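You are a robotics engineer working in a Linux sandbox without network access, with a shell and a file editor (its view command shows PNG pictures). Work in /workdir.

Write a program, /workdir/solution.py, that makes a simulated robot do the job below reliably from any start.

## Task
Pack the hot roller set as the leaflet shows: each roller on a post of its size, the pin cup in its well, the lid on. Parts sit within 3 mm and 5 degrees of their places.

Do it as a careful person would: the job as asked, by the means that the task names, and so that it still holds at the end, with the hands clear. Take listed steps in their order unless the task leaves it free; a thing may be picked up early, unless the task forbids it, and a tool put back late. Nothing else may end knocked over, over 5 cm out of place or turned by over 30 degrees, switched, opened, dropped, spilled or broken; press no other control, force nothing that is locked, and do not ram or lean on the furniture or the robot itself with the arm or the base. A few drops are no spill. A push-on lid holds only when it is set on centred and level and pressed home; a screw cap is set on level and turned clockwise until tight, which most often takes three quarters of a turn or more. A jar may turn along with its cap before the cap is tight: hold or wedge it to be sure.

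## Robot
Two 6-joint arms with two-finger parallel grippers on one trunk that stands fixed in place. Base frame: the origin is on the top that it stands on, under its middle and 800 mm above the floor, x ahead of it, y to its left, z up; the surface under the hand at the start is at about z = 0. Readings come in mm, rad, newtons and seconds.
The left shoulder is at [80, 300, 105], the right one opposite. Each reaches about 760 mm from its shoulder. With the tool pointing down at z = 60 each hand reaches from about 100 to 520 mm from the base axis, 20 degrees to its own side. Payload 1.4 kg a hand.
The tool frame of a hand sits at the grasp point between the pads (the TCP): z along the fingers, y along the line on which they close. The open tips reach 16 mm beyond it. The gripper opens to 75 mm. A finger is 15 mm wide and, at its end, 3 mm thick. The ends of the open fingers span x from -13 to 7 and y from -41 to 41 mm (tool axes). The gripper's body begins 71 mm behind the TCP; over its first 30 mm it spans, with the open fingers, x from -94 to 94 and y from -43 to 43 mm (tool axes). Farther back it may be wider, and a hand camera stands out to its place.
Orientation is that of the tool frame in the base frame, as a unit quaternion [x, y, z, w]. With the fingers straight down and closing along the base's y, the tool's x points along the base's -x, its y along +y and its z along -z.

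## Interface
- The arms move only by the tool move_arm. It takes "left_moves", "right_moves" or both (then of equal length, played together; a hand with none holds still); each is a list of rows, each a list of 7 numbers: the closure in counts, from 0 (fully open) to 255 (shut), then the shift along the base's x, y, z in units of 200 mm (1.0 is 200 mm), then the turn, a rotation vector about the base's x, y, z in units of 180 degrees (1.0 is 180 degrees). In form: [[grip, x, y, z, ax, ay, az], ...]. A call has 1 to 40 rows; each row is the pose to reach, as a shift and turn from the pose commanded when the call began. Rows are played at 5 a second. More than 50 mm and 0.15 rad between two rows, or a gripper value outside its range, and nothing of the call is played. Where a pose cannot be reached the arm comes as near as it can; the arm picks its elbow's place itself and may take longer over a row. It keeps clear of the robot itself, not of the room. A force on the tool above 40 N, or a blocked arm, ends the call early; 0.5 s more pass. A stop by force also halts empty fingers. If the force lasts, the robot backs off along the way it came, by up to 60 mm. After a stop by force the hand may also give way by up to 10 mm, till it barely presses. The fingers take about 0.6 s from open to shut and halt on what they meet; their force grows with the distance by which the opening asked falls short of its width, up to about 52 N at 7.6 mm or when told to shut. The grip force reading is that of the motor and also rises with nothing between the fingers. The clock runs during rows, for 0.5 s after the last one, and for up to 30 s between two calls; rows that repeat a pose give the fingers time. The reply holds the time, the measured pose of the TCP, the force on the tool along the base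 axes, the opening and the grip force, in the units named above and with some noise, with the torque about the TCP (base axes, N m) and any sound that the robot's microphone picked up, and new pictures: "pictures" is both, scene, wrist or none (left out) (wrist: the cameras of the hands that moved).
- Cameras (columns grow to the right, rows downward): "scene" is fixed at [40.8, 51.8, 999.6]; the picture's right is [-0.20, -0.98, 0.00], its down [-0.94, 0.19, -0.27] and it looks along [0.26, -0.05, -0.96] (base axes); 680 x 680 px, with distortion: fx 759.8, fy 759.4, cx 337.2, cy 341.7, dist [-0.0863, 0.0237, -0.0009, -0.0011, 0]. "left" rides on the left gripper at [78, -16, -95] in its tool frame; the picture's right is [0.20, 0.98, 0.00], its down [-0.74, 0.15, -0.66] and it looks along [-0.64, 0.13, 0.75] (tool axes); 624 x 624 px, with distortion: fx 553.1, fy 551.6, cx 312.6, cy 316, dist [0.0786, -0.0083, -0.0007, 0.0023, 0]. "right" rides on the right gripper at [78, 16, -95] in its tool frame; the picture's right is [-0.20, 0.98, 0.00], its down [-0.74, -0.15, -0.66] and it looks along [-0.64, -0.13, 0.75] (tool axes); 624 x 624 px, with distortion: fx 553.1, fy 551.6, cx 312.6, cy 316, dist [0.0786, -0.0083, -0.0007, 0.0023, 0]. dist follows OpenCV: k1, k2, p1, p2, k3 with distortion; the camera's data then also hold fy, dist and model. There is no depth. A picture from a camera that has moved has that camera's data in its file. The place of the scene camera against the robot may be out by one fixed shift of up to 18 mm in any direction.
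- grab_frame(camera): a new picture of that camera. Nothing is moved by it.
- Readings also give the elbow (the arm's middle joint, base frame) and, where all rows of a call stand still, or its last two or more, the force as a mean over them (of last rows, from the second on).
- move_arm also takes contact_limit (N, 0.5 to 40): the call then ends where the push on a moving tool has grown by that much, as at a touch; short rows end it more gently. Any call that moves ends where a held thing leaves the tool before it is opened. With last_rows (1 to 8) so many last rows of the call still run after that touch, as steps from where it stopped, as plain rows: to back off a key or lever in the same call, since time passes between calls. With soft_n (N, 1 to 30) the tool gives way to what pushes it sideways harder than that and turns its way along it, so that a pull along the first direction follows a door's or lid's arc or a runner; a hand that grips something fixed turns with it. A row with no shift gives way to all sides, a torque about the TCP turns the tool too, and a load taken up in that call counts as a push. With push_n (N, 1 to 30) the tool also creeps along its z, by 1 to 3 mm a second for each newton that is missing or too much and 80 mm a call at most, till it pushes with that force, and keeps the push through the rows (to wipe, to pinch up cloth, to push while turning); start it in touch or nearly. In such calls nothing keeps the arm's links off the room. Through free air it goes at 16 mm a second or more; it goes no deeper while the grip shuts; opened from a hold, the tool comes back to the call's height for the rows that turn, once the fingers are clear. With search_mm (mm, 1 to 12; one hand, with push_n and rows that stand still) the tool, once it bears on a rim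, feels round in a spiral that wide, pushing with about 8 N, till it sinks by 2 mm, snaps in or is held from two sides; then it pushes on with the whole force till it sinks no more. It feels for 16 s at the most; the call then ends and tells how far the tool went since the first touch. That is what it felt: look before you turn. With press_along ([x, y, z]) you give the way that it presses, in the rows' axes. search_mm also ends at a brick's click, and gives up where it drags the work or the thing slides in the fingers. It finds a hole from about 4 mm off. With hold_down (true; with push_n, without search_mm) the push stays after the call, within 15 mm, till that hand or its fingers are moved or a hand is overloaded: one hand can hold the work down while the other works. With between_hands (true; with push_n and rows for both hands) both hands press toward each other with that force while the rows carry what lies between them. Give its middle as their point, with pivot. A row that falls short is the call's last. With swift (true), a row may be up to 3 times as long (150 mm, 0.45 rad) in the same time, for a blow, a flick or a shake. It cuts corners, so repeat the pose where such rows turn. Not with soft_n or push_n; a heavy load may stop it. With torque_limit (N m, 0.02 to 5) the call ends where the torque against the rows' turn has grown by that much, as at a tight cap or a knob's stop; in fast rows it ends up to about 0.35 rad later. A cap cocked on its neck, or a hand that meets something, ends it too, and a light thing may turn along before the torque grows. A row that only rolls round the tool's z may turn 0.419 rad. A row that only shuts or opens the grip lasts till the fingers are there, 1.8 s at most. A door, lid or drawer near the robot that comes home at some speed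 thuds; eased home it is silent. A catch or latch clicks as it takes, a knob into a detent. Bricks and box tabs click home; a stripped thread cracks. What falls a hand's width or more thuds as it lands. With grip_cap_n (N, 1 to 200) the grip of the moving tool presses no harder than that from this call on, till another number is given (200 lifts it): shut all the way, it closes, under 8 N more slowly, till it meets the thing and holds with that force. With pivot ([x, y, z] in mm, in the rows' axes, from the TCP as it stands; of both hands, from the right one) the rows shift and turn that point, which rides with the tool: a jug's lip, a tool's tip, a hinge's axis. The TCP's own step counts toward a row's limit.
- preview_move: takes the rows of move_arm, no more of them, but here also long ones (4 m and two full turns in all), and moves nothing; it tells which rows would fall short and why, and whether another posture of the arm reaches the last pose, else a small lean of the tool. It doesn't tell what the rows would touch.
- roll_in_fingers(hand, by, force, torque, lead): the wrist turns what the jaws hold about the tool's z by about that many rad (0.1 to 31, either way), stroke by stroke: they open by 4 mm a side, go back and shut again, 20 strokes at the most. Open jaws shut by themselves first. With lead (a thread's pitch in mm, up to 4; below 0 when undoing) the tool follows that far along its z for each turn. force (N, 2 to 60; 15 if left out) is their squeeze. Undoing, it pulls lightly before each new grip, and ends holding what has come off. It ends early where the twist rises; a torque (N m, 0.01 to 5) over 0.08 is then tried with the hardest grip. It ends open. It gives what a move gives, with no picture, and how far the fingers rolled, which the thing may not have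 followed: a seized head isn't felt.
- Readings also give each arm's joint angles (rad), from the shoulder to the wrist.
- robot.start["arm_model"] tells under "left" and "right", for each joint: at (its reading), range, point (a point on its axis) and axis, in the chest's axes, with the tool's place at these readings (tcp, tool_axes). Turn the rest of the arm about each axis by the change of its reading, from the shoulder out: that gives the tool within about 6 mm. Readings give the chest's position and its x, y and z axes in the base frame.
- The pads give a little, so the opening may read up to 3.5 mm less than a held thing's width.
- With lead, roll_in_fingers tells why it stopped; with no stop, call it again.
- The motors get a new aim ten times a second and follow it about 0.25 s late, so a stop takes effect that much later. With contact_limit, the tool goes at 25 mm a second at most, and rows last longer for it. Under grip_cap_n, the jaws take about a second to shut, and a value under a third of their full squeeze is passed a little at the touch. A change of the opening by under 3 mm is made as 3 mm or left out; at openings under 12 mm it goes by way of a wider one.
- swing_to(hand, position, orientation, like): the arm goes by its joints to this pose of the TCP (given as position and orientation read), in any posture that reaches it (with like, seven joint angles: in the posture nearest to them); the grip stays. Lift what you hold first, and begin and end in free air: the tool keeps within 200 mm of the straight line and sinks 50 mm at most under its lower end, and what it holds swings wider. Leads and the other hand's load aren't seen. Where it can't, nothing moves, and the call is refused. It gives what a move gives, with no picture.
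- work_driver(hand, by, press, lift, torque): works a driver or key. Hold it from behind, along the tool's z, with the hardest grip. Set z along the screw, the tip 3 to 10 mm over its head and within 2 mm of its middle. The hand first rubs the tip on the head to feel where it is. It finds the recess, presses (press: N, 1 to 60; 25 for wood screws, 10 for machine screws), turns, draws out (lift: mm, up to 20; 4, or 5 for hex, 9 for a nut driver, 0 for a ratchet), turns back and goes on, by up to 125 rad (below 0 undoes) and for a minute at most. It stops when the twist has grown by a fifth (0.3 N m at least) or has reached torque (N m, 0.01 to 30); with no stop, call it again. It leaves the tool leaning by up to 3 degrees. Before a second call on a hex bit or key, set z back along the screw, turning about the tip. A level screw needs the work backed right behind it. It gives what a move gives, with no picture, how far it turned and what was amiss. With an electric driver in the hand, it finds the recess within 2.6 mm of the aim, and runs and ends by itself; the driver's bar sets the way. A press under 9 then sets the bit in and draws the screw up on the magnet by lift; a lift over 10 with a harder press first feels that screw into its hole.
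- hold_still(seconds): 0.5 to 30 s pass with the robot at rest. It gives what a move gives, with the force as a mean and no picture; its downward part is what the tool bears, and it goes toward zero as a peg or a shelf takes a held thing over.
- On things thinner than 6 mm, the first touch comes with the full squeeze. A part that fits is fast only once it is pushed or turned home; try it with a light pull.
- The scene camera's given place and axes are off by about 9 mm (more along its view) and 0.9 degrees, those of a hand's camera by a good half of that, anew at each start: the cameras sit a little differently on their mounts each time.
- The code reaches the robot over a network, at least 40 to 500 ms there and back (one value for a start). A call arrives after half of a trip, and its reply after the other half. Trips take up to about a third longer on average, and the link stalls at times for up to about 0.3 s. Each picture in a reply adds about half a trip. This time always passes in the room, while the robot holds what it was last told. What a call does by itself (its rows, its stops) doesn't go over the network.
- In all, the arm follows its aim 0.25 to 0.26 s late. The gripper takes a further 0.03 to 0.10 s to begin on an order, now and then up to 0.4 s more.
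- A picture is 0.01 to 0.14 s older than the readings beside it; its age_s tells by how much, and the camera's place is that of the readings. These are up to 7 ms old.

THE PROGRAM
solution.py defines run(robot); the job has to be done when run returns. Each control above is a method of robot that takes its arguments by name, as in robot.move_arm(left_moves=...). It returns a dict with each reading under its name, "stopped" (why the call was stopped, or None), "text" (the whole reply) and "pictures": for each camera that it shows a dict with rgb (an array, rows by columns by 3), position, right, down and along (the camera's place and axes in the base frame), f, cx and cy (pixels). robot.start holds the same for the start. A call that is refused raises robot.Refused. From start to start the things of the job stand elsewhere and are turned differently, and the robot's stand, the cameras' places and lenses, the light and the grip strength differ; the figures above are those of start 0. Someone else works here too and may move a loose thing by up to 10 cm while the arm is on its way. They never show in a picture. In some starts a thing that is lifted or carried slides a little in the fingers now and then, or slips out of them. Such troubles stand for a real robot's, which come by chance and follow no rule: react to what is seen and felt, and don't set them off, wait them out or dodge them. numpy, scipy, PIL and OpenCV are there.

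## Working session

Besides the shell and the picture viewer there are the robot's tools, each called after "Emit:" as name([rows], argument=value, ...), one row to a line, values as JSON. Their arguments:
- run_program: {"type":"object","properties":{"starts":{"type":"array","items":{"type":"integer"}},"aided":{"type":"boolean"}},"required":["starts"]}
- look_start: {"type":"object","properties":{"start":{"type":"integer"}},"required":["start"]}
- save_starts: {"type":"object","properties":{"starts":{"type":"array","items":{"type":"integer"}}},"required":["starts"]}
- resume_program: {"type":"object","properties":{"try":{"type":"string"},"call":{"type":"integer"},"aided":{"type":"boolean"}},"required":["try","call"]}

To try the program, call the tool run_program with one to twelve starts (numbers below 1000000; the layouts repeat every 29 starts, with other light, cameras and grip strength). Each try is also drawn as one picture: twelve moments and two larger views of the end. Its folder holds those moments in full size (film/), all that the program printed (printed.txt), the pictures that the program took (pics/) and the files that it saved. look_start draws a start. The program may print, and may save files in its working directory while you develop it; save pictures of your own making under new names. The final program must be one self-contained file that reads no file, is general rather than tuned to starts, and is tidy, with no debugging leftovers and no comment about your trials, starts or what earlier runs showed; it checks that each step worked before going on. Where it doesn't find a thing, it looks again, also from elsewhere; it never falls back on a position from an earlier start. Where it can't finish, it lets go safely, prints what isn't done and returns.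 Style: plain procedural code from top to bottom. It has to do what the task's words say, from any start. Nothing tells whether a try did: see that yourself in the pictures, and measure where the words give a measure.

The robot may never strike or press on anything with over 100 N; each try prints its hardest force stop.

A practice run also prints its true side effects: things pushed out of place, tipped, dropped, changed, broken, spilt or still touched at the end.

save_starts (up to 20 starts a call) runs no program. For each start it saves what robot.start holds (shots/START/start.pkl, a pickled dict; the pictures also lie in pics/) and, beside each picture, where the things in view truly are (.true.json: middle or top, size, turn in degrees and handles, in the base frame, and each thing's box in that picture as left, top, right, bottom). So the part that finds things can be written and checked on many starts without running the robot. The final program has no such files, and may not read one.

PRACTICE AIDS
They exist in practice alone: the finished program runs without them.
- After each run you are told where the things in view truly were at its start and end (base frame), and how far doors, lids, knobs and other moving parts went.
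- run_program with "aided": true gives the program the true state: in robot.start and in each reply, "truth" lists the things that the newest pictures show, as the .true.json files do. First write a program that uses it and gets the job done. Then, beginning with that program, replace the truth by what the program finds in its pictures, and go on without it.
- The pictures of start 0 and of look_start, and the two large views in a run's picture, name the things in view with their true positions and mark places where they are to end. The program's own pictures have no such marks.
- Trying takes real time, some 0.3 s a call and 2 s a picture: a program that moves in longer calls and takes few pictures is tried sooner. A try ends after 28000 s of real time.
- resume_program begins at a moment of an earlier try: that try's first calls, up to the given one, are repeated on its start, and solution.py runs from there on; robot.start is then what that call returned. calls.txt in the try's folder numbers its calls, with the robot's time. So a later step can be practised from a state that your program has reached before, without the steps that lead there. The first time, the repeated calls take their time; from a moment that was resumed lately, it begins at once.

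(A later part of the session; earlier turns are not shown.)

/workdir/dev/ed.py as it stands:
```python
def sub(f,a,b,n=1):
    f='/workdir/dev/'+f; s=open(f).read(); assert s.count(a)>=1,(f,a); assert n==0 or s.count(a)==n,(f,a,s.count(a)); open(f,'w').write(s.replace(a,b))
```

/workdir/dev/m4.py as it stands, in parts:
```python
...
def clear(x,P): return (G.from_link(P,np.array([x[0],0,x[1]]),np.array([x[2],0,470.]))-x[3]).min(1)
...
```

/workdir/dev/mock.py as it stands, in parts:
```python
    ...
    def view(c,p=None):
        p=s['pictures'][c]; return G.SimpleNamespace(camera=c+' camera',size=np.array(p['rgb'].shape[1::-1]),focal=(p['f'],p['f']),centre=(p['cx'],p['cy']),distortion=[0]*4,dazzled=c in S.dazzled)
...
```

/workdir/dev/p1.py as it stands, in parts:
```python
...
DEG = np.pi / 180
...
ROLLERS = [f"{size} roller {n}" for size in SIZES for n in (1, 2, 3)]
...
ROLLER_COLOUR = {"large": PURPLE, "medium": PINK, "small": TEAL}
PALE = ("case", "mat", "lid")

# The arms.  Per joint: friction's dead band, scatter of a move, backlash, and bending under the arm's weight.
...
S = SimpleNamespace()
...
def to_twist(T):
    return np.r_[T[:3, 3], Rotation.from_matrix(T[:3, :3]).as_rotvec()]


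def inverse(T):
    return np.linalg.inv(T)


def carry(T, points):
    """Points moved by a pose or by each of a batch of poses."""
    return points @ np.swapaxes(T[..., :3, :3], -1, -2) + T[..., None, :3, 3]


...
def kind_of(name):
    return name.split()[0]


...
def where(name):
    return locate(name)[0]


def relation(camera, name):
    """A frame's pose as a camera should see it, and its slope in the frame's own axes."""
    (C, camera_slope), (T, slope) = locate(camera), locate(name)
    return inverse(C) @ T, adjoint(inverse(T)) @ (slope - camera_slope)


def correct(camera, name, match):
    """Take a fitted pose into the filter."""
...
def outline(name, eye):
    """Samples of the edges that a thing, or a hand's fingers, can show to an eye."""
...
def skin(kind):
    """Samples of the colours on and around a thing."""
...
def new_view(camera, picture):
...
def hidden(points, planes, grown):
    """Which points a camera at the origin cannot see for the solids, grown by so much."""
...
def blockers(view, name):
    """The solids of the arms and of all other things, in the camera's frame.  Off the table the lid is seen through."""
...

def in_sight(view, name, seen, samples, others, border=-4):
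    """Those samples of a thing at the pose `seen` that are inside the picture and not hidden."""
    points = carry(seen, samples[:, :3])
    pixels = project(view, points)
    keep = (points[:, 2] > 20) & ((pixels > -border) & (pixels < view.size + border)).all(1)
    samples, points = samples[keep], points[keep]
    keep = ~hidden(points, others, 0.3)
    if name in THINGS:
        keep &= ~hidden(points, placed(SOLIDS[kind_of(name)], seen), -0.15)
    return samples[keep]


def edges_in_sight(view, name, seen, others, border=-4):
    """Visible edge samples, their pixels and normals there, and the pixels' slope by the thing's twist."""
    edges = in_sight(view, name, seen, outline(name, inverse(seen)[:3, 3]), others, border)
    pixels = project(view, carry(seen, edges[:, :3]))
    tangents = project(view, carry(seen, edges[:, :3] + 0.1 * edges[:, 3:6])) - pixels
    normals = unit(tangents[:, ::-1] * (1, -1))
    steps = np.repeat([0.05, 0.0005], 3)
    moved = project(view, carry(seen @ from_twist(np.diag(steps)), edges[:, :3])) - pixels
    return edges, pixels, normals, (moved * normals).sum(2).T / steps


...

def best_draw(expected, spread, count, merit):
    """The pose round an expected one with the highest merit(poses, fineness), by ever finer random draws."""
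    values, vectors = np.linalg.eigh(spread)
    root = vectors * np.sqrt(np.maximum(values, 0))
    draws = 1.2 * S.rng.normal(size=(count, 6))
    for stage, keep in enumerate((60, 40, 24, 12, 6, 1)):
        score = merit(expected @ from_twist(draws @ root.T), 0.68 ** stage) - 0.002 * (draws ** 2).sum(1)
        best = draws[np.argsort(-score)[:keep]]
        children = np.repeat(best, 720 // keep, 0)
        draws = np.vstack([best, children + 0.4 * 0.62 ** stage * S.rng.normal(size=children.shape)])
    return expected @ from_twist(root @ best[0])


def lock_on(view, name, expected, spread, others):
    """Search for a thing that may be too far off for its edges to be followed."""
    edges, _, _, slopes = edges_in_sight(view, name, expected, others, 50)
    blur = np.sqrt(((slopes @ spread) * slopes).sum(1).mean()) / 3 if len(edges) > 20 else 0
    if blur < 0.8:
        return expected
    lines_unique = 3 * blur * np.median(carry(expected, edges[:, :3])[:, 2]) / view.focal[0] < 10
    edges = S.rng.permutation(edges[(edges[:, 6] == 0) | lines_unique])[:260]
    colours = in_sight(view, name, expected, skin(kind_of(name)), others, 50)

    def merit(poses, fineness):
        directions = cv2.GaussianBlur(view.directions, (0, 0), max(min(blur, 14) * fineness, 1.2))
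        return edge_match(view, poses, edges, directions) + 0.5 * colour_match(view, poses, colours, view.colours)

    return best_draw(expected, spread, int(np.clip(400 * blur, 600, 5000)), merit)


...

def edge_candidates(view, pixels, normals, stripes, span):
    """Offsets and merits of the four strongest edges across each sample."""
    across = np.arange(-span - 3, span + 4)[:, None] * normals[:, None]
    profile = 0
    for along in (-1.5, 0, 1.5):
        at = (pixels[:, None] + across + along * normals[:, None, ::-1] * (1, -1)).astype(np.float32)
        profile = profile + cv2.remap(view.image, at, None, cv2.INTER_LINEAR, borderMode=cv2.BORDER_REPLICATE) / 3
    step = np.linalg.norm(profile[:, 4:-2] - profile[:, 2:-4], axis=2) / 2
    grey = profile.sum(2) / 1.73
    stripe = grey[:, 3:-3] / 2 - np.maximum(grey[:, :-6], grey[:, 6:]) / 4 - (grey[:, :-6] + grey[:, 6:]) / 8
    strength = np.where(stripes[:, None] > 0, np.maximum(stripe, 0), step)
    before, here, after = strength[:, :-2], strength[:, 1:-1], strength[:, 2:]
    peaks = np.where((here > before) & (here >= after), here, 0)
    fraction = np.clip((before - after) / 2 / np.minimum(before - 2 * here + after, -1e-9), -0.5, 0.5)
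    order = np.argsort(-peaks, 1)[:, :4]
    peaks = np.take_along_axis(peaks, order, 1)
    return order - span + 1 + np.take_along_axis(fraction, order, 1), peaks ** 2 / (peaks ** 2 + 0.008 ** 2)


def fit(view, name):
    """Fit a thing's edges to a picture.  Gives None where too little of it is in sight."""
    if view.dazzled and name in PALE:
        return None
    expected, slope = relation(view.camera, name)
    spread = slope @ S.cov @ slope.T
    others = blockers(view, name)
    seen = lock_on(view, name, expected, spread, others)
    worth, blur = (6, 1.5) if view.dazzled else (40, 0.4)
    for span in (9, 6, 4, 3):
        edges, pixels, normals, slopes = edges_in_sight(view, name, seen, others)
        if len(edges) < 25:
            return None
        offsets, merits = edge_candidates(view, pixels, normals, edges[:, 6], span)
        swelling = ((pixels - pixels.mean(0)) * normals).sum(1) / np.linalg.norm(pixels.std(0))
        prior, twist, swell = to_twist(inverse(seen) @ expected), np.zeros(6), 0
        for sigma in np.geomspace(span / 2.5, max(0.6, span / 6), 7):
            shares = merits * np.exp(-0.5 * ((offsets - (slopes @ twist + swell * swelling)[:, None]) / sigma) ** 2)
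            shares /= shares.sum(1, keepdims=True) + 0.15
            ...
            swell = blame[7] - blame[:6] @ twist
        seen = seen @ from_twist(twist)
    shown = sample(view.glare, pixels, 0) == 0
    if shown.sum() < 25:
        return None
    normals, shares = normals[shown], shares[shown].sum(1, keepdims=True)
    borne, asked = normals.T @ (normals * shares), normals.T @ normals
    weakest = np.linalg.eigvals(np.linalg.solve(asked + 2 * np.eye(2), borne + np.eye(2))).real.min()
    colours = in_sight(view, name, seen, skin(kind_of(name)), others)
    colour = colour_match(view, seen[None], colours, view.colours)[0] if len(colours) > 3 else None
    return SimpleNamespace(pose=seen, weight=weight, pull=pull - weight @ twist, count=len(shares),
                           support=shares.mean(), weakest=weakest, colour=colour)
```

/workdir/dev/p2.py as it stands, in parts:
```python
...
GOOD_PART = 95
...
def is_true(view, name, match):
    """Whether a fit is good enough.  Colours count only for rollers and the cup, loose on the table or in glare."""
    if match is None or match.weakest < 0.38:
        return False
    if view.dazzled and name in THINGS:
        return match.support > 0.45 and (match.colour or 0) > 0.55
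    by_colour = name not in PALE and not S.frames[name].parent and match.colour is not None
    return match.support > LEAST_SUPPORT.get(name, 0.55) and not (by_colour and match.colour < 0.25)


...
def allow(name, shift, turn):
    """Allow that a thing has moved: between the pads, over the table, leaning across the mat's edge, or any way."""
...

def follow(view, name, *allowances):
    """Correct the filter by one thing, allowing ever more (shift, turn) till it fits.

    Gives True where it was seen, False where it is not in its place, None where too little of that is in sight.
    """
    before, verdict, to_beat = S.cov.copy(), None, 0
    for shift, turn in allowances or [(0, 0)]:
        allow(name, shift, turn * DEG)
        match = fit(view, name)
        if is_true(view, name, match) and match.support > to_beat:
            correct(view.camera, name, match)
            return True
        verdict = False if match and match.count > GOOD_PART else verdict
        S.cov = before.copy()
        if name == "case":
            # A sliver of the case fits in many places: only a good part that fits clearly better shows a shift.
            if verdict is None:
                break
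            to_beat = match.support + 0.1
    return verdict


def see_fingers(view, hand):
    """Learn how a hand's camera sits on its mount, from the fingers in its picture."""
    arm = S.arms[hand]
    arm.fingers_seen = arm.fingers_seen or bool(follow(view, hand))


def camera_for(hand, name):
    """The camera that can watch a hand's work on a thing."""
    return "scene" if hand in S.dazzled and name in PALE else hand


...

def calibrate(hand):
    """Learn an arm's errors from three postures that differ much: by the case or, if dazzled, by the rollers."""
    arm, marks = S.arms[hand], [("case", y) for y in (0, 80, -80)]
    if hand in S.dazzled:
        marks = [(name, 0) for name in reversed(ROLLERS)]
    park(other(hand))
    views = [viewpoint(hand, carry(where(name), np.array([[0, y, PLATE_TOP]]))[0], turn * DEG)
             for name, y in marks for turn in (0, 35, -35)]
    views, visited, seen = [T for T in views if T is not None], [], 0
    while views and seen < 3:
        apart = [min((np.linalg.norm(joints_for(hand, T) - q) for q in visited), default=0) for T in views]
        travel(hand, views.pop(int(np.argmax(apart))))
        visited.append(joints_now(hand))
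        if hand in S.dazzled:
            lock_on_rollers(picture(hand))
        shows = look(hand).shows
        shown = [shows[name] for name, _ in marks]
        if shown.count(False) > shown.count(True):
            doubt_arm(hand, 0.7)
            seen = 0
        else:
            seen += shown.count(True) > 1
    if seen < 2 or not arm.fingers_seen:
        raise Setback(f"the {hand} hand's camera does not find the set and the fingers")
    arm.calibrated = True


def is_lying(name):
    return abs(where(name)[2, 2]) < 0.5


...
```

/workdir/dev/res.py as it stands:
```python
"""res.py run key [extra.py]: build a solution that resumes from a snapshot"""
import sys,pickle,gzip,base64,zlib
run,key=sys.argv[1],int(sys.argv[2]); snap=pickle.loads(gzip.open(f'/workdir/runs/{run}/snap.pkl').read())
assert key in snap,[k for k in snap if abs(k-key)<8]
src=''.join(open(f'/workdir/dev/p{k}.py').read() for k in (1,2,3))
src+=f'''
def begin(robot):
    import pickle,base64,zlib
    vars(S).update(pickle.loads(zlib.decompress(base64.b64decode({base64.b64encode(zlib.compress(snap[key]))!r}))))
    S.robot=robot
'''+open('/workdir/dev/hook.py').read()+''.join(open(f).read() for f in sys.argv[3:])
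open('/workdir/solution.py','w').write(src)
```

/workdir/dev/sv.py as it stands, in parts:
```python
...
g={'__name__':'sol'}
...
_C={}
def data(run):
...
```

```bash
cd /workdir/dev; export OMP_NUM_THREADS=1 OPENBLAS_NUM_THREADS=1; cat > t_best.py <<'E'
from sv import *
import re
G=g['SimpleNamespace'](**g); S=G.S
def one(d):
    run=os.path.basename(d); t=open(d+'/trace.txt').read(); start,LOG,pics,snap=data(run); res=[]; N=0
    for m in re.finditer(r'\[(\d+)\] follow (.+?) True \S+ (\w+)',t):
        n,name,par=int(m[1]),m[2],m[3]
        if n not in pics or n not in snap or name=='mat': continue
        vars(S).update(pickle.loads(snap[n])); S.dazzled=[]
        if name not in S.frames: continue
        c,p,f=pics[n]; v=G.new_view(c,dict(p,rgb=np.array(Image.open(f).convert('RGB'))))
        als={'None':((1.5,1.5),(7,6)),'case':((1,1),(4,3),(8,8))}.get(par,((1.2,1.2),(4,6),(9,18)))
        out=[];sup=[]
        for al in als:
            cov=S.cov.copy(); G.allow(name,al[0],al[1]*G.DEG); k=G.fit(v,name); S.cov=cov
            if k:
                tw=G.to_twist(G.inverse(G.relation(v.camera,name)[0])@k.pose); sup.append(k.support if G.is_true(v,name,k) or not sup else 0)
                out.append(f"{k.count}/{k.support:.2f}/{k.weakest:.2f}/{k.colour or 0:.2f} d{np.linalg.norm(tw[:3]):.1f} a{np.degrees(np.linalg.norm(tw[3:5])):.1f}")
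        N+=1
        if sup and max(sup)>sup[0]+0.06: res.append(f"{run}:{n} {name} {par} "+' | '.join(out))
    _C.clear() if False else None
    return N,res
from multiprocessing import Pool
with Pool(2) as p:
    tot=0
    for N,res in p.imap(one,sorted(glob.glob('/workdir/runs/03[56]_*'))):
        tot+=N
        for r in res: print(r,flush=True)
    print(tot)
E
timeout 570 python3 t_best.py
```

```text
035_start107:205 cup right 98/0.59/0.58/1.00 d0.1 a0.0 | 111/0.69/0.59/1.00 d1.0 a0.9 | 112/0.70/0.60/1.00 d1.0 a1.0
036_start113:203 cup case 105/0.64/0.61/0.86 d1.9 a2.0 | 111/0.70/0.64/0.81 d3.9 a2.6 | 112/0.72/0.64/0.84 d3.1 a1.7
036_start125:210 cup right 97/0.58/0.56/0.83 d0.1 a0.1 | 112/0.65/0.55/0.84 d0.9 a1.3 | 112/0.65/0.56/0.83 d0.9 a1.0
1108
```

```bash
cd /workdir/dev; python3 - <<'E'
from ed import sub
s=open('p2.py').read()
a=s.index('def follow('); b=s.index('def see_fingers')
s=s[:a]+'''def follow(view, name, *allowances):
    """Correct the filter by one thing, allowing it ever more (shift, turn); a wider fit has to be clearly better.

    Gives True where it was seen, False where it is not in its place, None where too little of that is in sight.
    """
    before, chosen, best, verdict, to_beat = S.cov, S.cov, None, None, 0
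    for shift, turn in allowances or [(0, 0)]:
        S.cov = before.copy()
        allow(name, shift, turn * DEG)
        match = fit(view, name)
        verdict = False if match and match.count > GOOD_PART else verdict
        if is_true(view, name, match) and match.support > to_beat:
            chosen, best, to_beat = S.cov, match, match.support + 0.1
        if name == "case":
            # A sliver of the case fits in many places: only a good part that does not fit can show a shift.
            if best or verdict is None:
                break
            to_beat = match.support + 0.1
    S.cov = chosen
    if best is None:
        return verdict
    correct(view.camera, name, best)
    return True


'''+s[b:]
open('p2.py','w').write(s)
E
python3 res.py 037_start27 203
```

```text
(no output)
```

Emit:
resume_program(try="037_start27", call=203)

```text
start 27: the program ran to its end; ended at 746 s after 149 calls; force stops 0; side effects: none; picture: runs/041_start27/film.png
truly, at the start (base frame, mm): roller case middle [303.0, -150.0, 52.0], turned -90.0 degrees; large hair roller middle [223.0, 40.0, 36.0], turned -90.0 degrees; large hair roller middle [303.0, 180.0, 36.0], turned -90.0 degrees; large hair roller middle [383.0, 110.0, 36.0], turned -90.0 degrees; medium hair roller middle [108.0, -87.0, 31.0], turned 29.0 degrees; medium hair roller middle [303.0, 40.0, 36.0], turned -90.0 degrees; medium hair roller middle [383.0, 180.0, 36.0], turned -90.0 degrees; small hair roller middle [223.0, 180.0, 36.0], turned -90.0 degrees; small hair roller middle [383.0, 40.0, 36.0], turned -90.0 degrees; small hair roller middle [303.0, 110.0, 36.0], turned -90.0 degrees; pin cup middle [119.0, 75.0, 23.0], turned 76.0 degrees; clear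 roller lid middle [303.0, -415.0, 58.0], turned 180.0 degrees; grey work mat middle [303.0, -150.0, 3.0], turned -90.0 degrees; roller leaflet middle [567.0, -150.0, 133.0], turned -90.0 degrees
truly, at the end (base frame, mm): roller case middle [303.0, -150.0, 52.0], turned -90.0 degrees; large hair roller middle [347.0, -120.0, 80.0], turned -90.0 degrees; large hair roller middle [347.0, -175.0, 80.0], turned -100.0 degrees; large hair roller middle [347.0, -65.0, 80.0], turned -110.0 degrees; medium hair roller middle [299.0, -176.0, 80.0], turned 68.0 degrees; medium hair roller middle [299.0, -65.0, 80.0], turned -121.0 degrees; medium hair roller middle [299.0, -120.0, 80.0], turned -151.0 degrees; small hair roller middle [257.0, -65.0, 80.0], turned -170.0 degrees; small hair roller middle [257.0, -120.0, 80.0], turned -140.0 degrees; small hair roller middle [257.0, -175.0, 80.0], turned -120.0 degrees; pin cup middle [303.0, -233.0, 69.0], turned -89.0 degrees; clear roller lid middle [304.0, -149.0, 94.0], turned -90.0 degrees; polish lid middle [230.0, -790.0, 15.0], turned -90.0 degrees; polish tin middle [230.0, -790.0, 8.0], turned -90.0 degrees; polish dauber middle [220.0, -880.0, 37.0], turned -90.0 degrees; shoe brush middle [325.0, -850.0, 20.0], turned -85.0 degrees
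Setback: the cup does not go in
The set is packed.
calls 149 pics 39 packed 11 setbacks 1
```

```bash
cd /workdir/dev; grep -v "travel\|glide\|settle" ../runs/041_start27/trace.txt | cut -c1-150 | head -120
```

```text
[0] plan cup [124.   79.3   1.7] right cost 51.7 gap 9 pitch 0 None
[5] look right ok l2 m1 s3 BAD 
[8] look right ok l2 BAD 
[11] look right ok m2 m3 s1 l2 BAD 
[14] look right ok l2 BAD 
[17] look right ok l1 l2 m1 m2 s1 BAD 
[17] plan cup [124.7  80.    1.7] right cost 51.2 gap 9 pitch 0 None
[19] look right ok  BAD 
[19] follow cup True cp:138/.60/.50/1.0 None [113.6  90.4   3.7  -9.1   0.5 164.4]
[19] == take cup None [None, None]
[19] plan cup [113.6  90.4   3.7] right cost 51.4 gap 9 pitch 5 None
[21] look right ok  BAD 
[21] follow cup True cp:134/.49/.43/.9 None [112.6  90.7   3.5  -9.1   0.4 164.4]
[26] grip (0, 18) F[0.6 0.  0.5] w34.2 t471.6
[27] == take cup None [None, 'cup']
[30] look right ok l3 BAD 
[30] follow cup True cp:90/.72/.64/.7 right [ 2.8 -1.2 24.4 -2.9  2.5 -1.1]
[32] look right ok  BAD 
[32] follow cup True cp:81/.75/.71/.9 right [ 3.  -1.3 24.1 -2.9  2.5 -1.1]
[34] look right ok  BAD 
[34] follow cup True cp:82/.47/.45/.9 right [ 3.1 -1.5 24.  -3.   2.9 -1.1]
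[36]   DIP [-0.8 -0.4 13.6 -0.  -0.7 -0.1] F[ 1.5 -0.5  7.6] w33.8 t494.1
[38] look right ok  BAD 
[38] follow cup True cp:91/.48/.44/1.0 right [ 2.6 -1.4 23.7 -2.3  2.5 -2. ]
[40]   DIP [-0.3 -0.5 13.2  0.3 -0.9 -0.3] F[2.2 0.2 7.7] w33.4 t500.0
[42] look right ok  BAD 
[42] follow cup True cp:81/.52/.44/.8 right [ 2.1 -1.6 23.5 -0.3  2.6 -2.1]
[44]   DIP [-0.1 -0.5 13.1 -0.1 -0.9 -0.1] F[-1.   0.2  8.6] w33.4 t505.8
[46] look right ok  BAD 
[46] follow cup True cp:76/.45/.43/1.0 right [ 3.1 -1.4 23.8  0.4  2.2 -2. ]
[49]   DIP [ 0.5  0.2 13.2  0.3 -1.  -0.3] F[ 2.7 -0.1  5.9] w33.4 t513.0
[51] look right ok  BAD 
[51] follow cup True cp:67/.57/.42/1.0 right [ 2.4 -1.6 24.3  1.5  2.3 -1.4]
[54]   DIP [ 0.7  0.7 13.6  0.3 -0.6 -0.1] F[4.1 0.7 7.8] w33.4 t520.2
[56] look right ok  BAD 
[56] follow cup True cp:74/.59/.47/1.0 right [ 2.5 -1.3 23.3  2.2  2.  -1.8]
[58]   DIP [ 1.3  0.1 14.3  0.2 -1.  -0.1] F[1.8 0.1 9.6] w33.4 t526.1
[60] look right ok  BAD 
[60] follow cup True cp:92/.50/.45/.8 right [ 2.6 -1.1 23.   2.6  1.8 -1.8]
[62]   DIP [ 0.6  1.  14.5  0.3 -1.  -0.2] F[ 2.3 -1.   7.3] w33.4 t532.0
[64] look right ok  BAD 
[64] follow cup True cp:72/.41/.40/.7 right [ 2.2 -1.1 23.   3.4  1.7 -1.6]
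[66]   DIP [ 1.1 -0.1 14.4  0.2 -1.2  0. ] F[2.  0.6 6.6] w33.4 t538.0
[66] SETBACK in seat the cup does not go in
[67] RECOVERED
[67] == seat cup False [None, 'cup']
[69] look right ok  BAD 
[69] follow cup True cp:116/.66/.63/1.0 right [ 0.9 -1.  23.4  5.1  1.4 -1.1]
[72] grip (40.6,) F[-0.1 -0.1 -0.4] w40.7 t553.1
[73] == set_down cup None [None, None]
[73] plan cup [120.  60.   0.] right cost 50.4 gap 9 pitch 0 None
[75] look right ok  BAD 
[75] follow cup True cp:120/.58/.54/.9 None [119.4  60.8   1.3   0.9  -1.8  91. ]
[78] grip (0, 18) F[ 0.6 -2.   0.3] w33.4 t563.6
[79] == take cup None [None, 'cup']
[81] look right ok l3 l1 BAD 
[81] follow cup True cp:99/.57/.55/1.0 right [ 0.4 -1.7 32.2  1.2  0.5 -0.3]
[83] look right ok l3 BAD 
[83] follow cup True cp:103/.57/.45/1.0 right [ 0.3 -1.7 31.7  1.5  0.6 -0.3]
[85] look right ok  BAD 
[85] follow cup True cp:93/.51/.41/.9 right [ 0.1 -1.7 31.6  1.9  0.6 -0.2]
[87]   DIP [ 0.7  0.2 11.3  0.3 -1.  -0.3] F[2.3 0.6 5.7] w33.4 t582.7
[89] look right ok  BAD 
[89] follow cup True cp:77/.48/.43/1.0 right [ 0.9 -1.5 30.9  1.5  1.2 -0.3]
[92]   DIP [ 1.3  0.3 11.8  0.3 -1.  -0.2] F[2.2 1.  6.4] w33.4 t590.4
[94] look right ok l3 BAD 
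[94] follow cup True cp:87/.42/.38/.9 right [ 1.2 -1.5 30.6  1.8  1.4 -0.4]
[100]   DIP [-0.2 -0.  11.8  0.3 -0.4 -0.1] F[2.2 1.9 7.8] w33.4 t601.8
[102] look right ok  BAD 
[102] follow cup True cp:71/.54/.41/.9 right [ 0.9 -1.4 30.5  2.9  1.4 -0.4]
[104]   DIP [-2.8 -0.6  3.4 -0.1  0.7 -0.1] F[ 2.4 -0.6  0.3] w33.4 t607.7
[106] grip (40.6,) F[-0.4  0.4  0.2] w40.7 t610.3
[111] grip (75.0,) F[-1.6  1.7 -1.8] w74.9 t630.3
[112] look left ok ce mt l1 l2 l3 m1 m2 m3 s1 s2 BAD ld:96/.36/.27/.5
[112] follow cup True cp:111/.78/.66/.9 case [ -2.4 -81.8  45.2   0.7   2.7  -0.1]
[112] == seat cup True [None, None]
[114] stock left camera missing  True packed 10
[114] plan lid [ 304.2 -413.9    4.7] right cost 53.0 gap 9 pitch 20 None
[118] look scene ok ce mt l1 l2 l3 m1 m2 m3 s1 s2 s3 cp BAD 
[118] follow lid True ld:134/.78/.72/.4 None [ 329.8 -429.1    4.7    0.     0.1   -0.2]
[118] == take lid None [None, None]
[122] stock left camera missing  True packed 10
[122] plan lid [ 329.9 -428.9    4.7] right cost 53.0 gap 9 pitch 20 None
[126] look scene ok ce mt l1 l2 l3 m1 m2 m3 s1 s2 s3 cp BAD 
[126] follow lid True ld:135/.74/.61/.5 None [ 329.6 -428.8    4.7    0.2    0.1   -0.2]
[129] grip (0, 45) F[ 0.2  0.2 -0.5] w17.9 t687.8
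[130] == take lid None [None, 'lid']
[132] look scene ok ce mt l2 m1 s1 s2 s3 m2 m3 cp BAD 
[132] follow lid True ld:147/.82/.81/.6 right [ 37.9   2.2  96.4 -19.7  -2.    0.7]
[134] look scene ok ce mt m1 s1 s2 s3 m2 m3 BAD 
[134] follow lid True ld:123/.84/.81/.6 right [ 37.6   1.2  96.2 -19.5  -1.9   0.8]
[136] look scene ok ce mt l2 s1 s2 s3 m2 m3 BAD m1:126/.54/.51/.5
[136] follow lid True ld:125/.84/.82/.6 right [ 37.3   0.4  97.3 -19.1  -1.6   1. ]
[137]   DIP [-0.1  0.7  0.1  0.3 -0.1  0.1] F[4.2 0.  1.9] w17.9 t706.5
[141] grip (24.9,) F[ 1.5  0.1 -0.2] w24.7 t713.5
[147] look left ok ce mt l1 l2 l3 m1 m2 s1 s2 s3 cp m3 BAD 
[147] follow lid True ld:141/.85/.82/.3 case [ 0.6  0.4 35.3 -0.   0.1 90.1]
[147] == seat lid True [None, None]
[149] packed 11 cpu 36 {'case': [306.6, -147.4, 4.9, -0.0, 0.0, -0.4], 'cup': [306.3, -230.9, 48.1, -0.4, 0.3, 0.2], 'lid': [306.6, -147.4, 41.0, 0.0,
```

```bash
cd /workdir/dev; export OMP_NUM_THREADS=1 OPENBLAS_NUM_THREADS=1; python3 sv.py 041_start27:17 19 21 30 34 50 75 85 102
```

```text
Traceback (most recent call last):
  File "/workdir/dev/sv.py", line 26, in <module>
    v,rgb=load(run,int(a),'-b' in sys.argv); ims.append(g['overlay'](v,rgb) if '-r' not in sys.argv else rgb); lab.append(f'{run}:{a}')
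    ^^^^^
TypeError: cannot unpack non-iterable NoneType object
```

View /tmp/a.png

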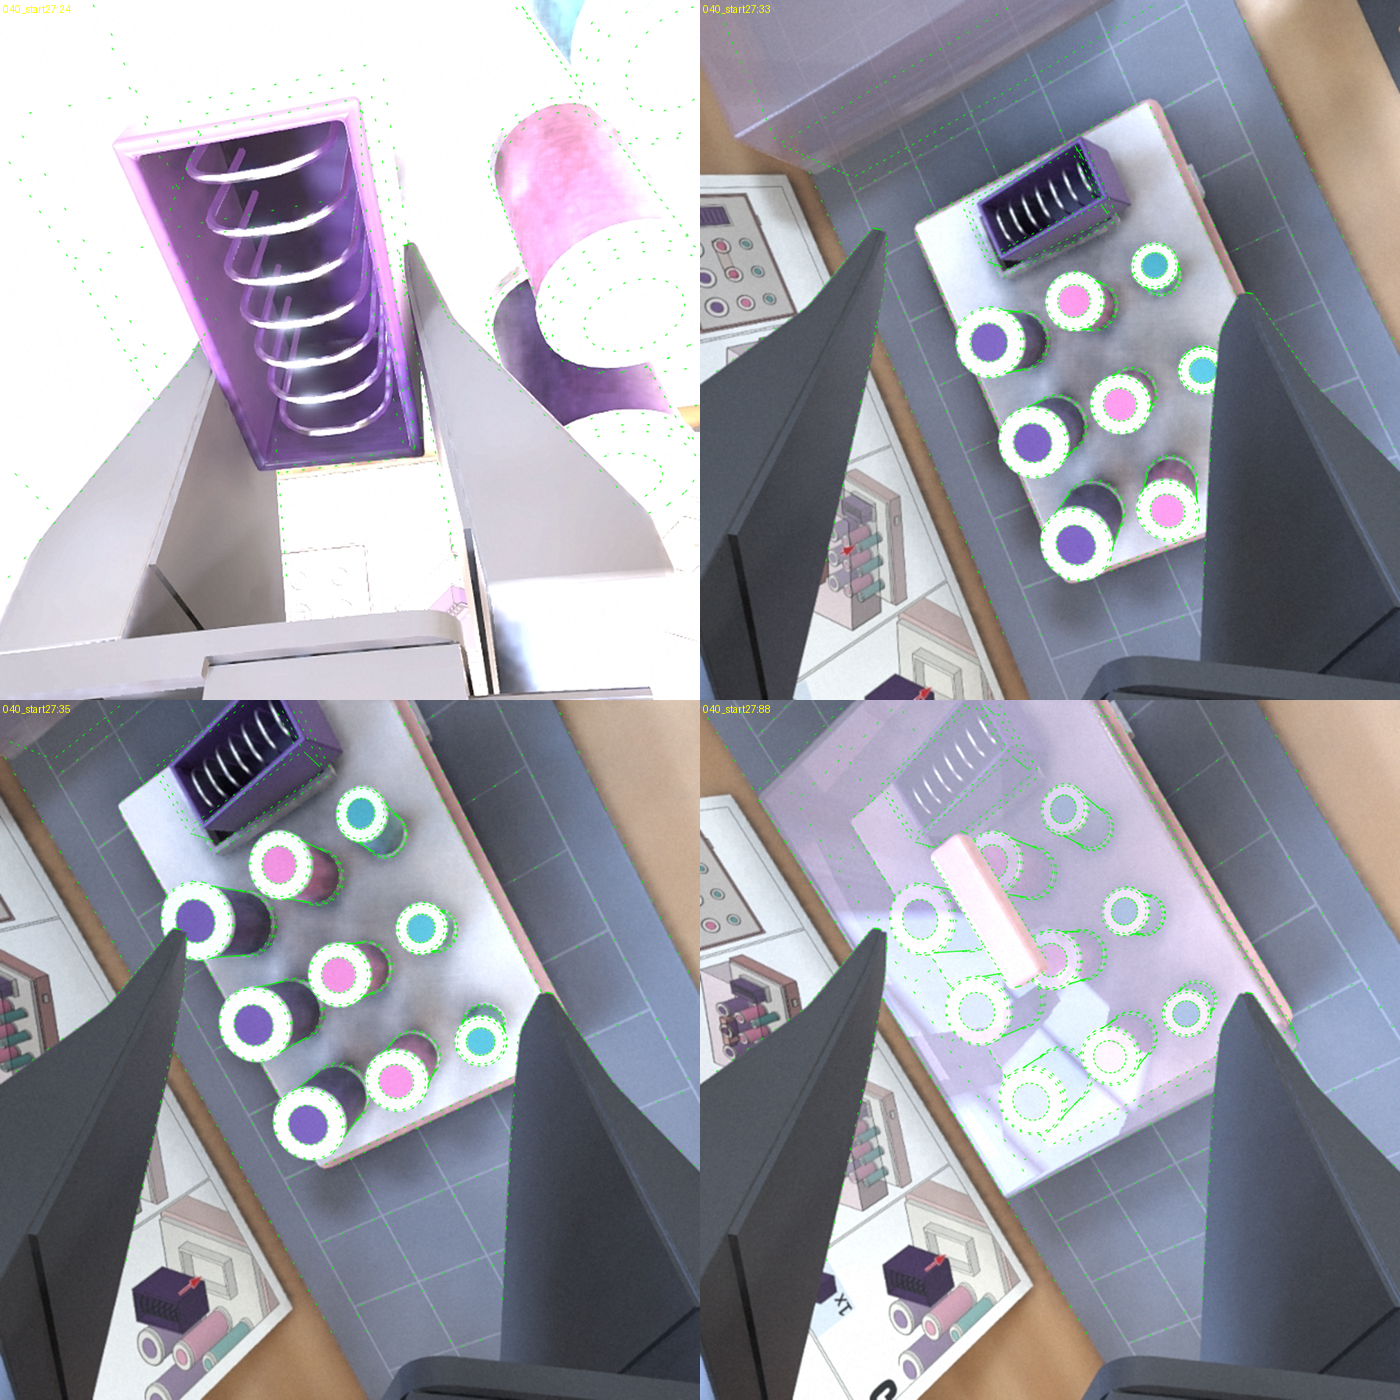

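```bash
cd /workdir/dev; export OMP_NUM_THREADS=1 OPENBLAS_NUM_THREADS=1; python3 sv.py 041_start27:17 19 21 30 34 51 75 85 102
```

```text
(no output)
```

View /tmp/a.png

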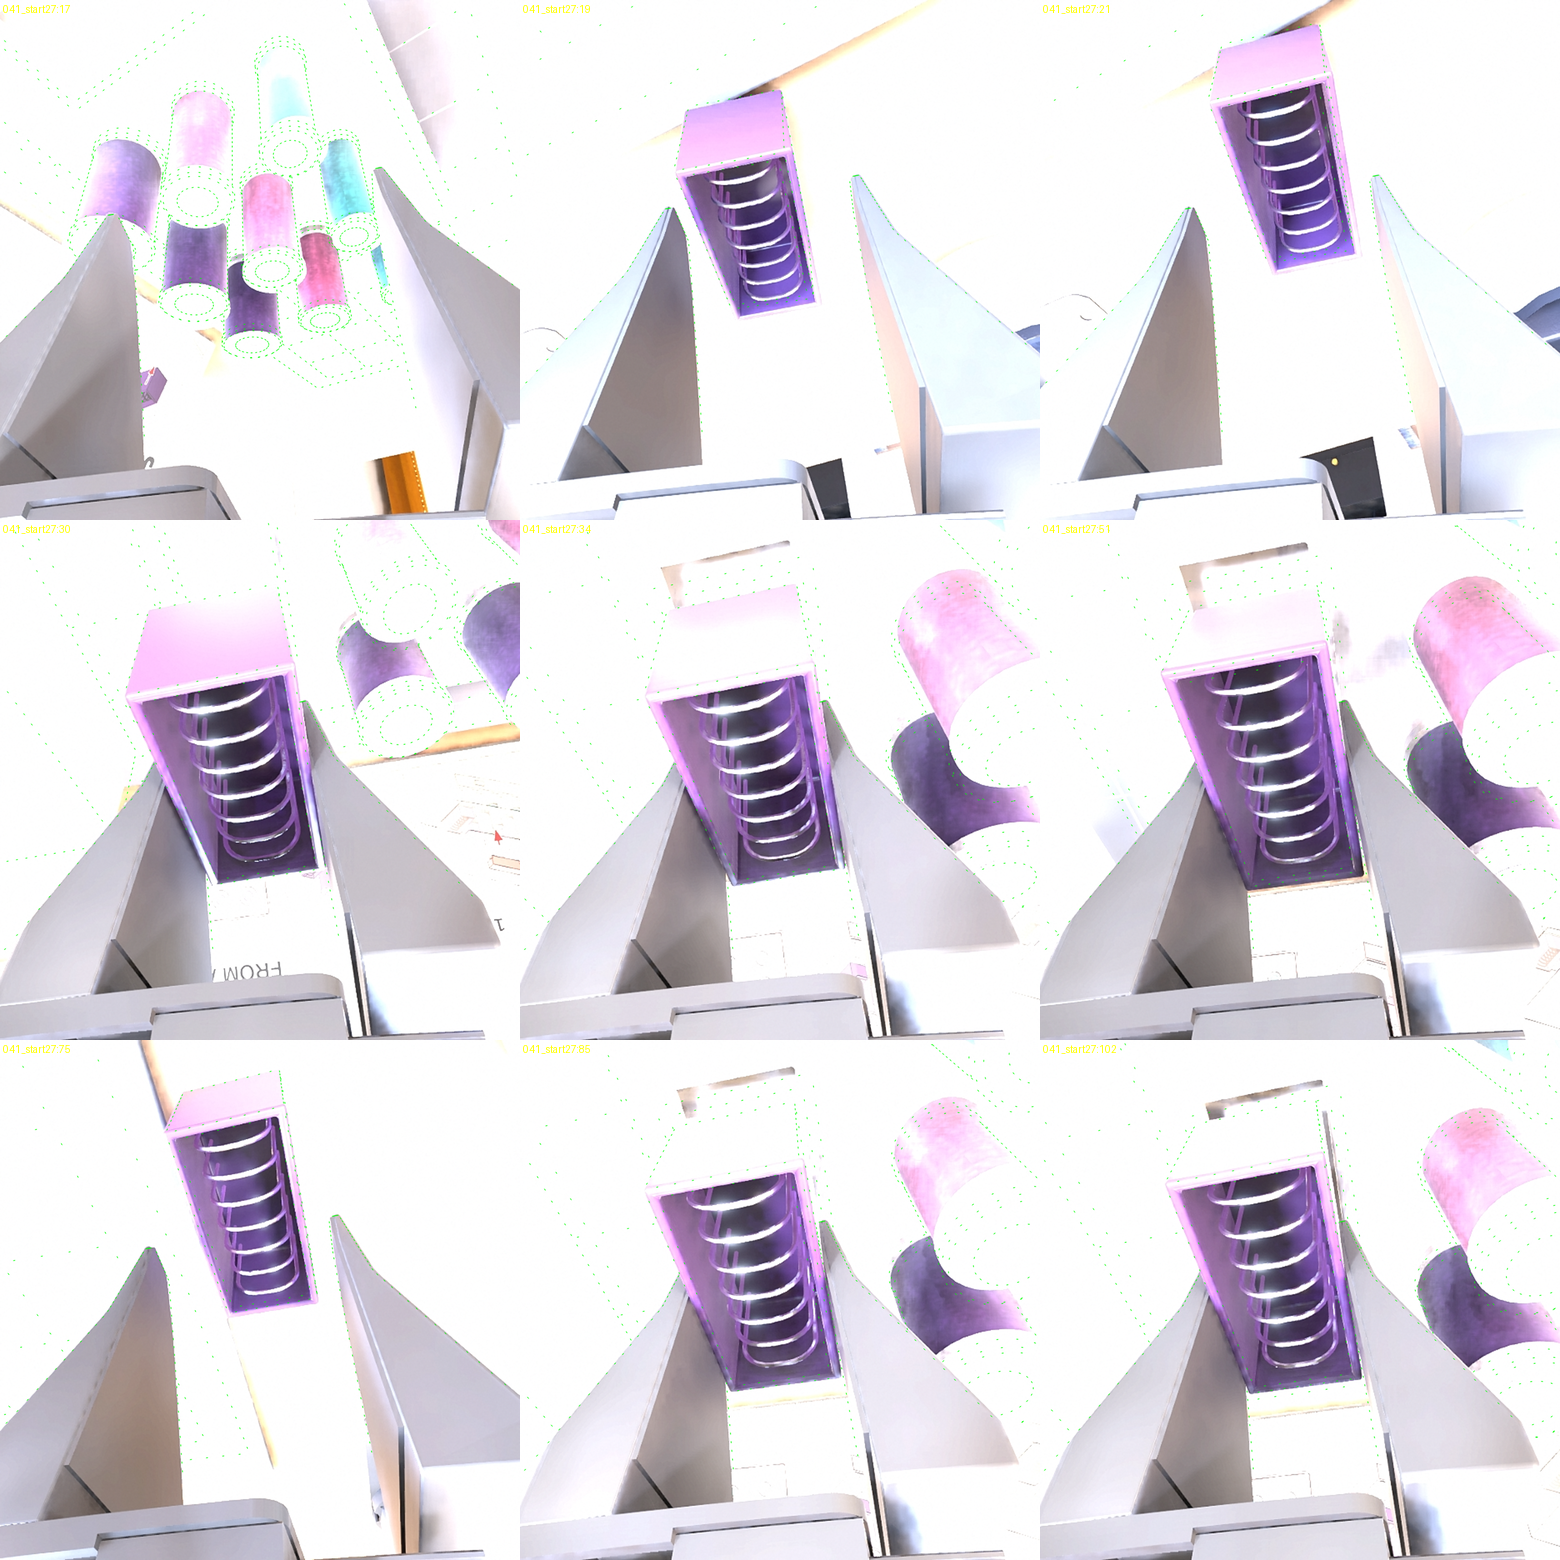

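```bash
cd /workdir/dev; for k in 1 2 3; do cp p$k.py old/p${k}_d1.py; done; python3 - <<'E'
from ed import sub
s=open('p1.py').read(); o=open('old/p1_c8.py').read()
a=s.index('def best_draw('); b=s.index('def edge_candidates')
s=s[:a]+o[o.index('def lock_on('):o.index('def edge_candidates')]+s[b:]
open('p1.py','w').write(s)
sub('p1.py','''def in_sight(view, name, seen, samples, others, border=-4):
    """Those samples of a thing at the pose `seen` that are inside the picture and not hidden."""
    points = carry(seen, samples[:, :3])
''','''def in_sight(view, name, seen, others, border=-4, edges=False):
    """Those colour or edge samples of a thing at the pose `seen` that are inside the picture and not hidden.

    In glare the rollers stand in for the case.
    """
    if view.dazzled and name == "case":
        parts = [np.zeros((0, 7))]
        for roller in (thing for thing in at_rest() if thing in ROLLERS):
            T = inverse(where("case")) @ where(roller)
            samples = in_sight(view, roller, seen @ T, blockers(view, roller), border, edges)
            parts.append(np.c_[carry(T, samples[:, :3]), samples[:, 3:6] @ T[:3, :3].T, samples[:, 6]])
        return np.vstack(parts)
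    samples = outline(name, inverse(seen)[:3, 3]) if edges else skin(kind_of(name))
    points = carry(seen, samples[:, :3])
''')
sub('p1.py','in_sight(view, name, seen, outline(name, inverse(seen)[:3, 3]), others, border)','in_sight(view, name, seen, others, border, edges=True)')
sub('p1.py','in_sight(view, name, expected, skin(kind_of(name)), others, 50)','in_sight(view, name, expected, others, 50)')
sub('p1.py','in_sight(view, name, seen, skin(kind_of(name)), others)','in_sight(view, name, seen, others)')
sub('p1.py','if view.dazzled and name in PALE:','if view.dazzled and name in ("mat", "lid"):')
sub('p1.py','PALE = ("case", "mat", "lid")\n','')
sub('p2.py','by_colour = name not in PALE and','by_colour = name in (*ROLLERS, "cup") and')
sub('p2.py','hand in S.dazzled and name in PALE','hand in S.dazzled and name == "lid"')
s=open('p2.py').read(); o=open('old/p2_c8.py').read()
s=s[:s.index('def calibrate(')]+o[o.index('def calibrate('):o.index('def is_lying')]+s[s.index('def is_lying'):]
open('p2.py','w').write(s)
E
grep -n "in_sight" mock.py tu.py; sed -n '/^def calibrate/,/^def is_lying/p' p2.py; diff old/p2_c8.py p2.py | head -70
```

```text
mock.py:38:        if len(G.in_sight(v,name,exp,G.outline(name,inv(exp)[:3,3]),G.blockers(v,name)))<25: return None
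tu.py:20:        seen=poses.get(name,relation(view.camera,name)[0]); e,uv,nrm,_=edges_in_sight(view,name,seen,blockers(view,name))
def calibrate(hand):
    """Learn an arm's errors by looking at the case from three postures that differ much."""
    arm, case = S.arms[hand], where("case")
    park(other(hand))
    views = [viewpoint(hand, carry(case, np.array([[0, y, PLATE_TOP]]))[0], turn * DEG)
             for y in (0, 80, -80) for turn in (0, 35, -35)]
    views, visited, seen = [T for T in views if T is not None], [], 0
    while views and seen < 3:
        apart = [min((np.linalg.norm(joints_for(hand, T) - q) for q in visited), default=0) for T in views]
        travel(hand, views.pop(int(np.argmax(apart))))
        visited.append(joints_now(hand))
        shown = look(hand).shows["case"]
        if shown is False:
            doubt_arm(hand, 0.7)
        seen = 0 if shown is False else seen + bool(shown)
    if seen < 2 or not arm.fingers_seen:
        raise Setback(f"the {hand} hand's camera does not find the case and the fingers")
    arm.calibrated = True


def is_lying(name):
10,12c10,12
< def is_true(name, match):
<     """Whether a fit is good enough.  Colours count only for rollers and the cup, loose on the table."""
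<     if match is None or match.weakest < 0.38 or match.support < LEAST_SUPPORT.get(name, 0.55):
---
> def is_true(view, name, match):
>     """Whether a fit is good enough.  Colours count only for rollers and the cup, loose on the table or in glare."""
>     if match is None or match.weakest < 0.38:
14c14,17
<     return name in ("case", "lid") or bool(S.frames[name].parent) or match.colour is None or match.colour > 0.25
---
>     if view.dazzled and name in THINGS:
>         return match.support > 0.45 and (match.colour or 0) > 0.55
>     by_colour = name in (*ROLLERS, "cup") and not S.frames[name].parent and match.colour is not None
>     return match.support > LEAST_SUPPORT.get(name, 0.55) and not (by_colour and match.colour < 0.25)
43c46
<     """Correct the filter by one thing, allowing ever more (shift, turn) till it fits.
---
>     """Correct the filter by one thing, allowing it ever more (shift, turn); a wider fit has to be clearly better.
47c50
<     before, verdict, to_beat = S.cov.copy(), None, 0
---
>     before, chosen, best, verdict, to_beat = S.cov, S.cov, None, None, 0
48a52
>         S.cov = before.copy()
51,53d54
<         if is_true(name, match) and match.support > to_beat:
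<             correct(view.camera, name, match)
<             return True
55c56,57
<         S.cov = before.copy()
---
>         if is_true(view, name, match) and match.support > to_beat:
>             chosen, best, to_beat = S.cov, match, match.support + 0.1
57,58c59,60
<             # A sliver of the case fits in many places: only a good part that fits clearly better shows a shift.
<             if verdict is None:
---
>             # A sliver of the case fits in many places: only a good part that does not fit can show a shift.
>             if best or verdict is None:
61c63,67
<     return verdict
---
>     S.cov = chosen
>     if best is None:
>         return verdict
>     correct(view.camera, name, best)
>     return True
69a76,80
> def camera_for(hand, name):
>     """The camera that can watch a hand's work on a thing."""
>     return "scene" if hand in S.dazzled and name == "lid" else hand
> 
> 
580c591,592
<     _, hand, T = min((overview(hand, target, side) for hand in hands), key=lambda option: option[0])
---
>     options = [overview(hand, target, side) for hand in hands if hand not in S.dazzled]
>     _, hand, T = min(options, key=lambda option: option[0], default=(None,) * 3)
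```

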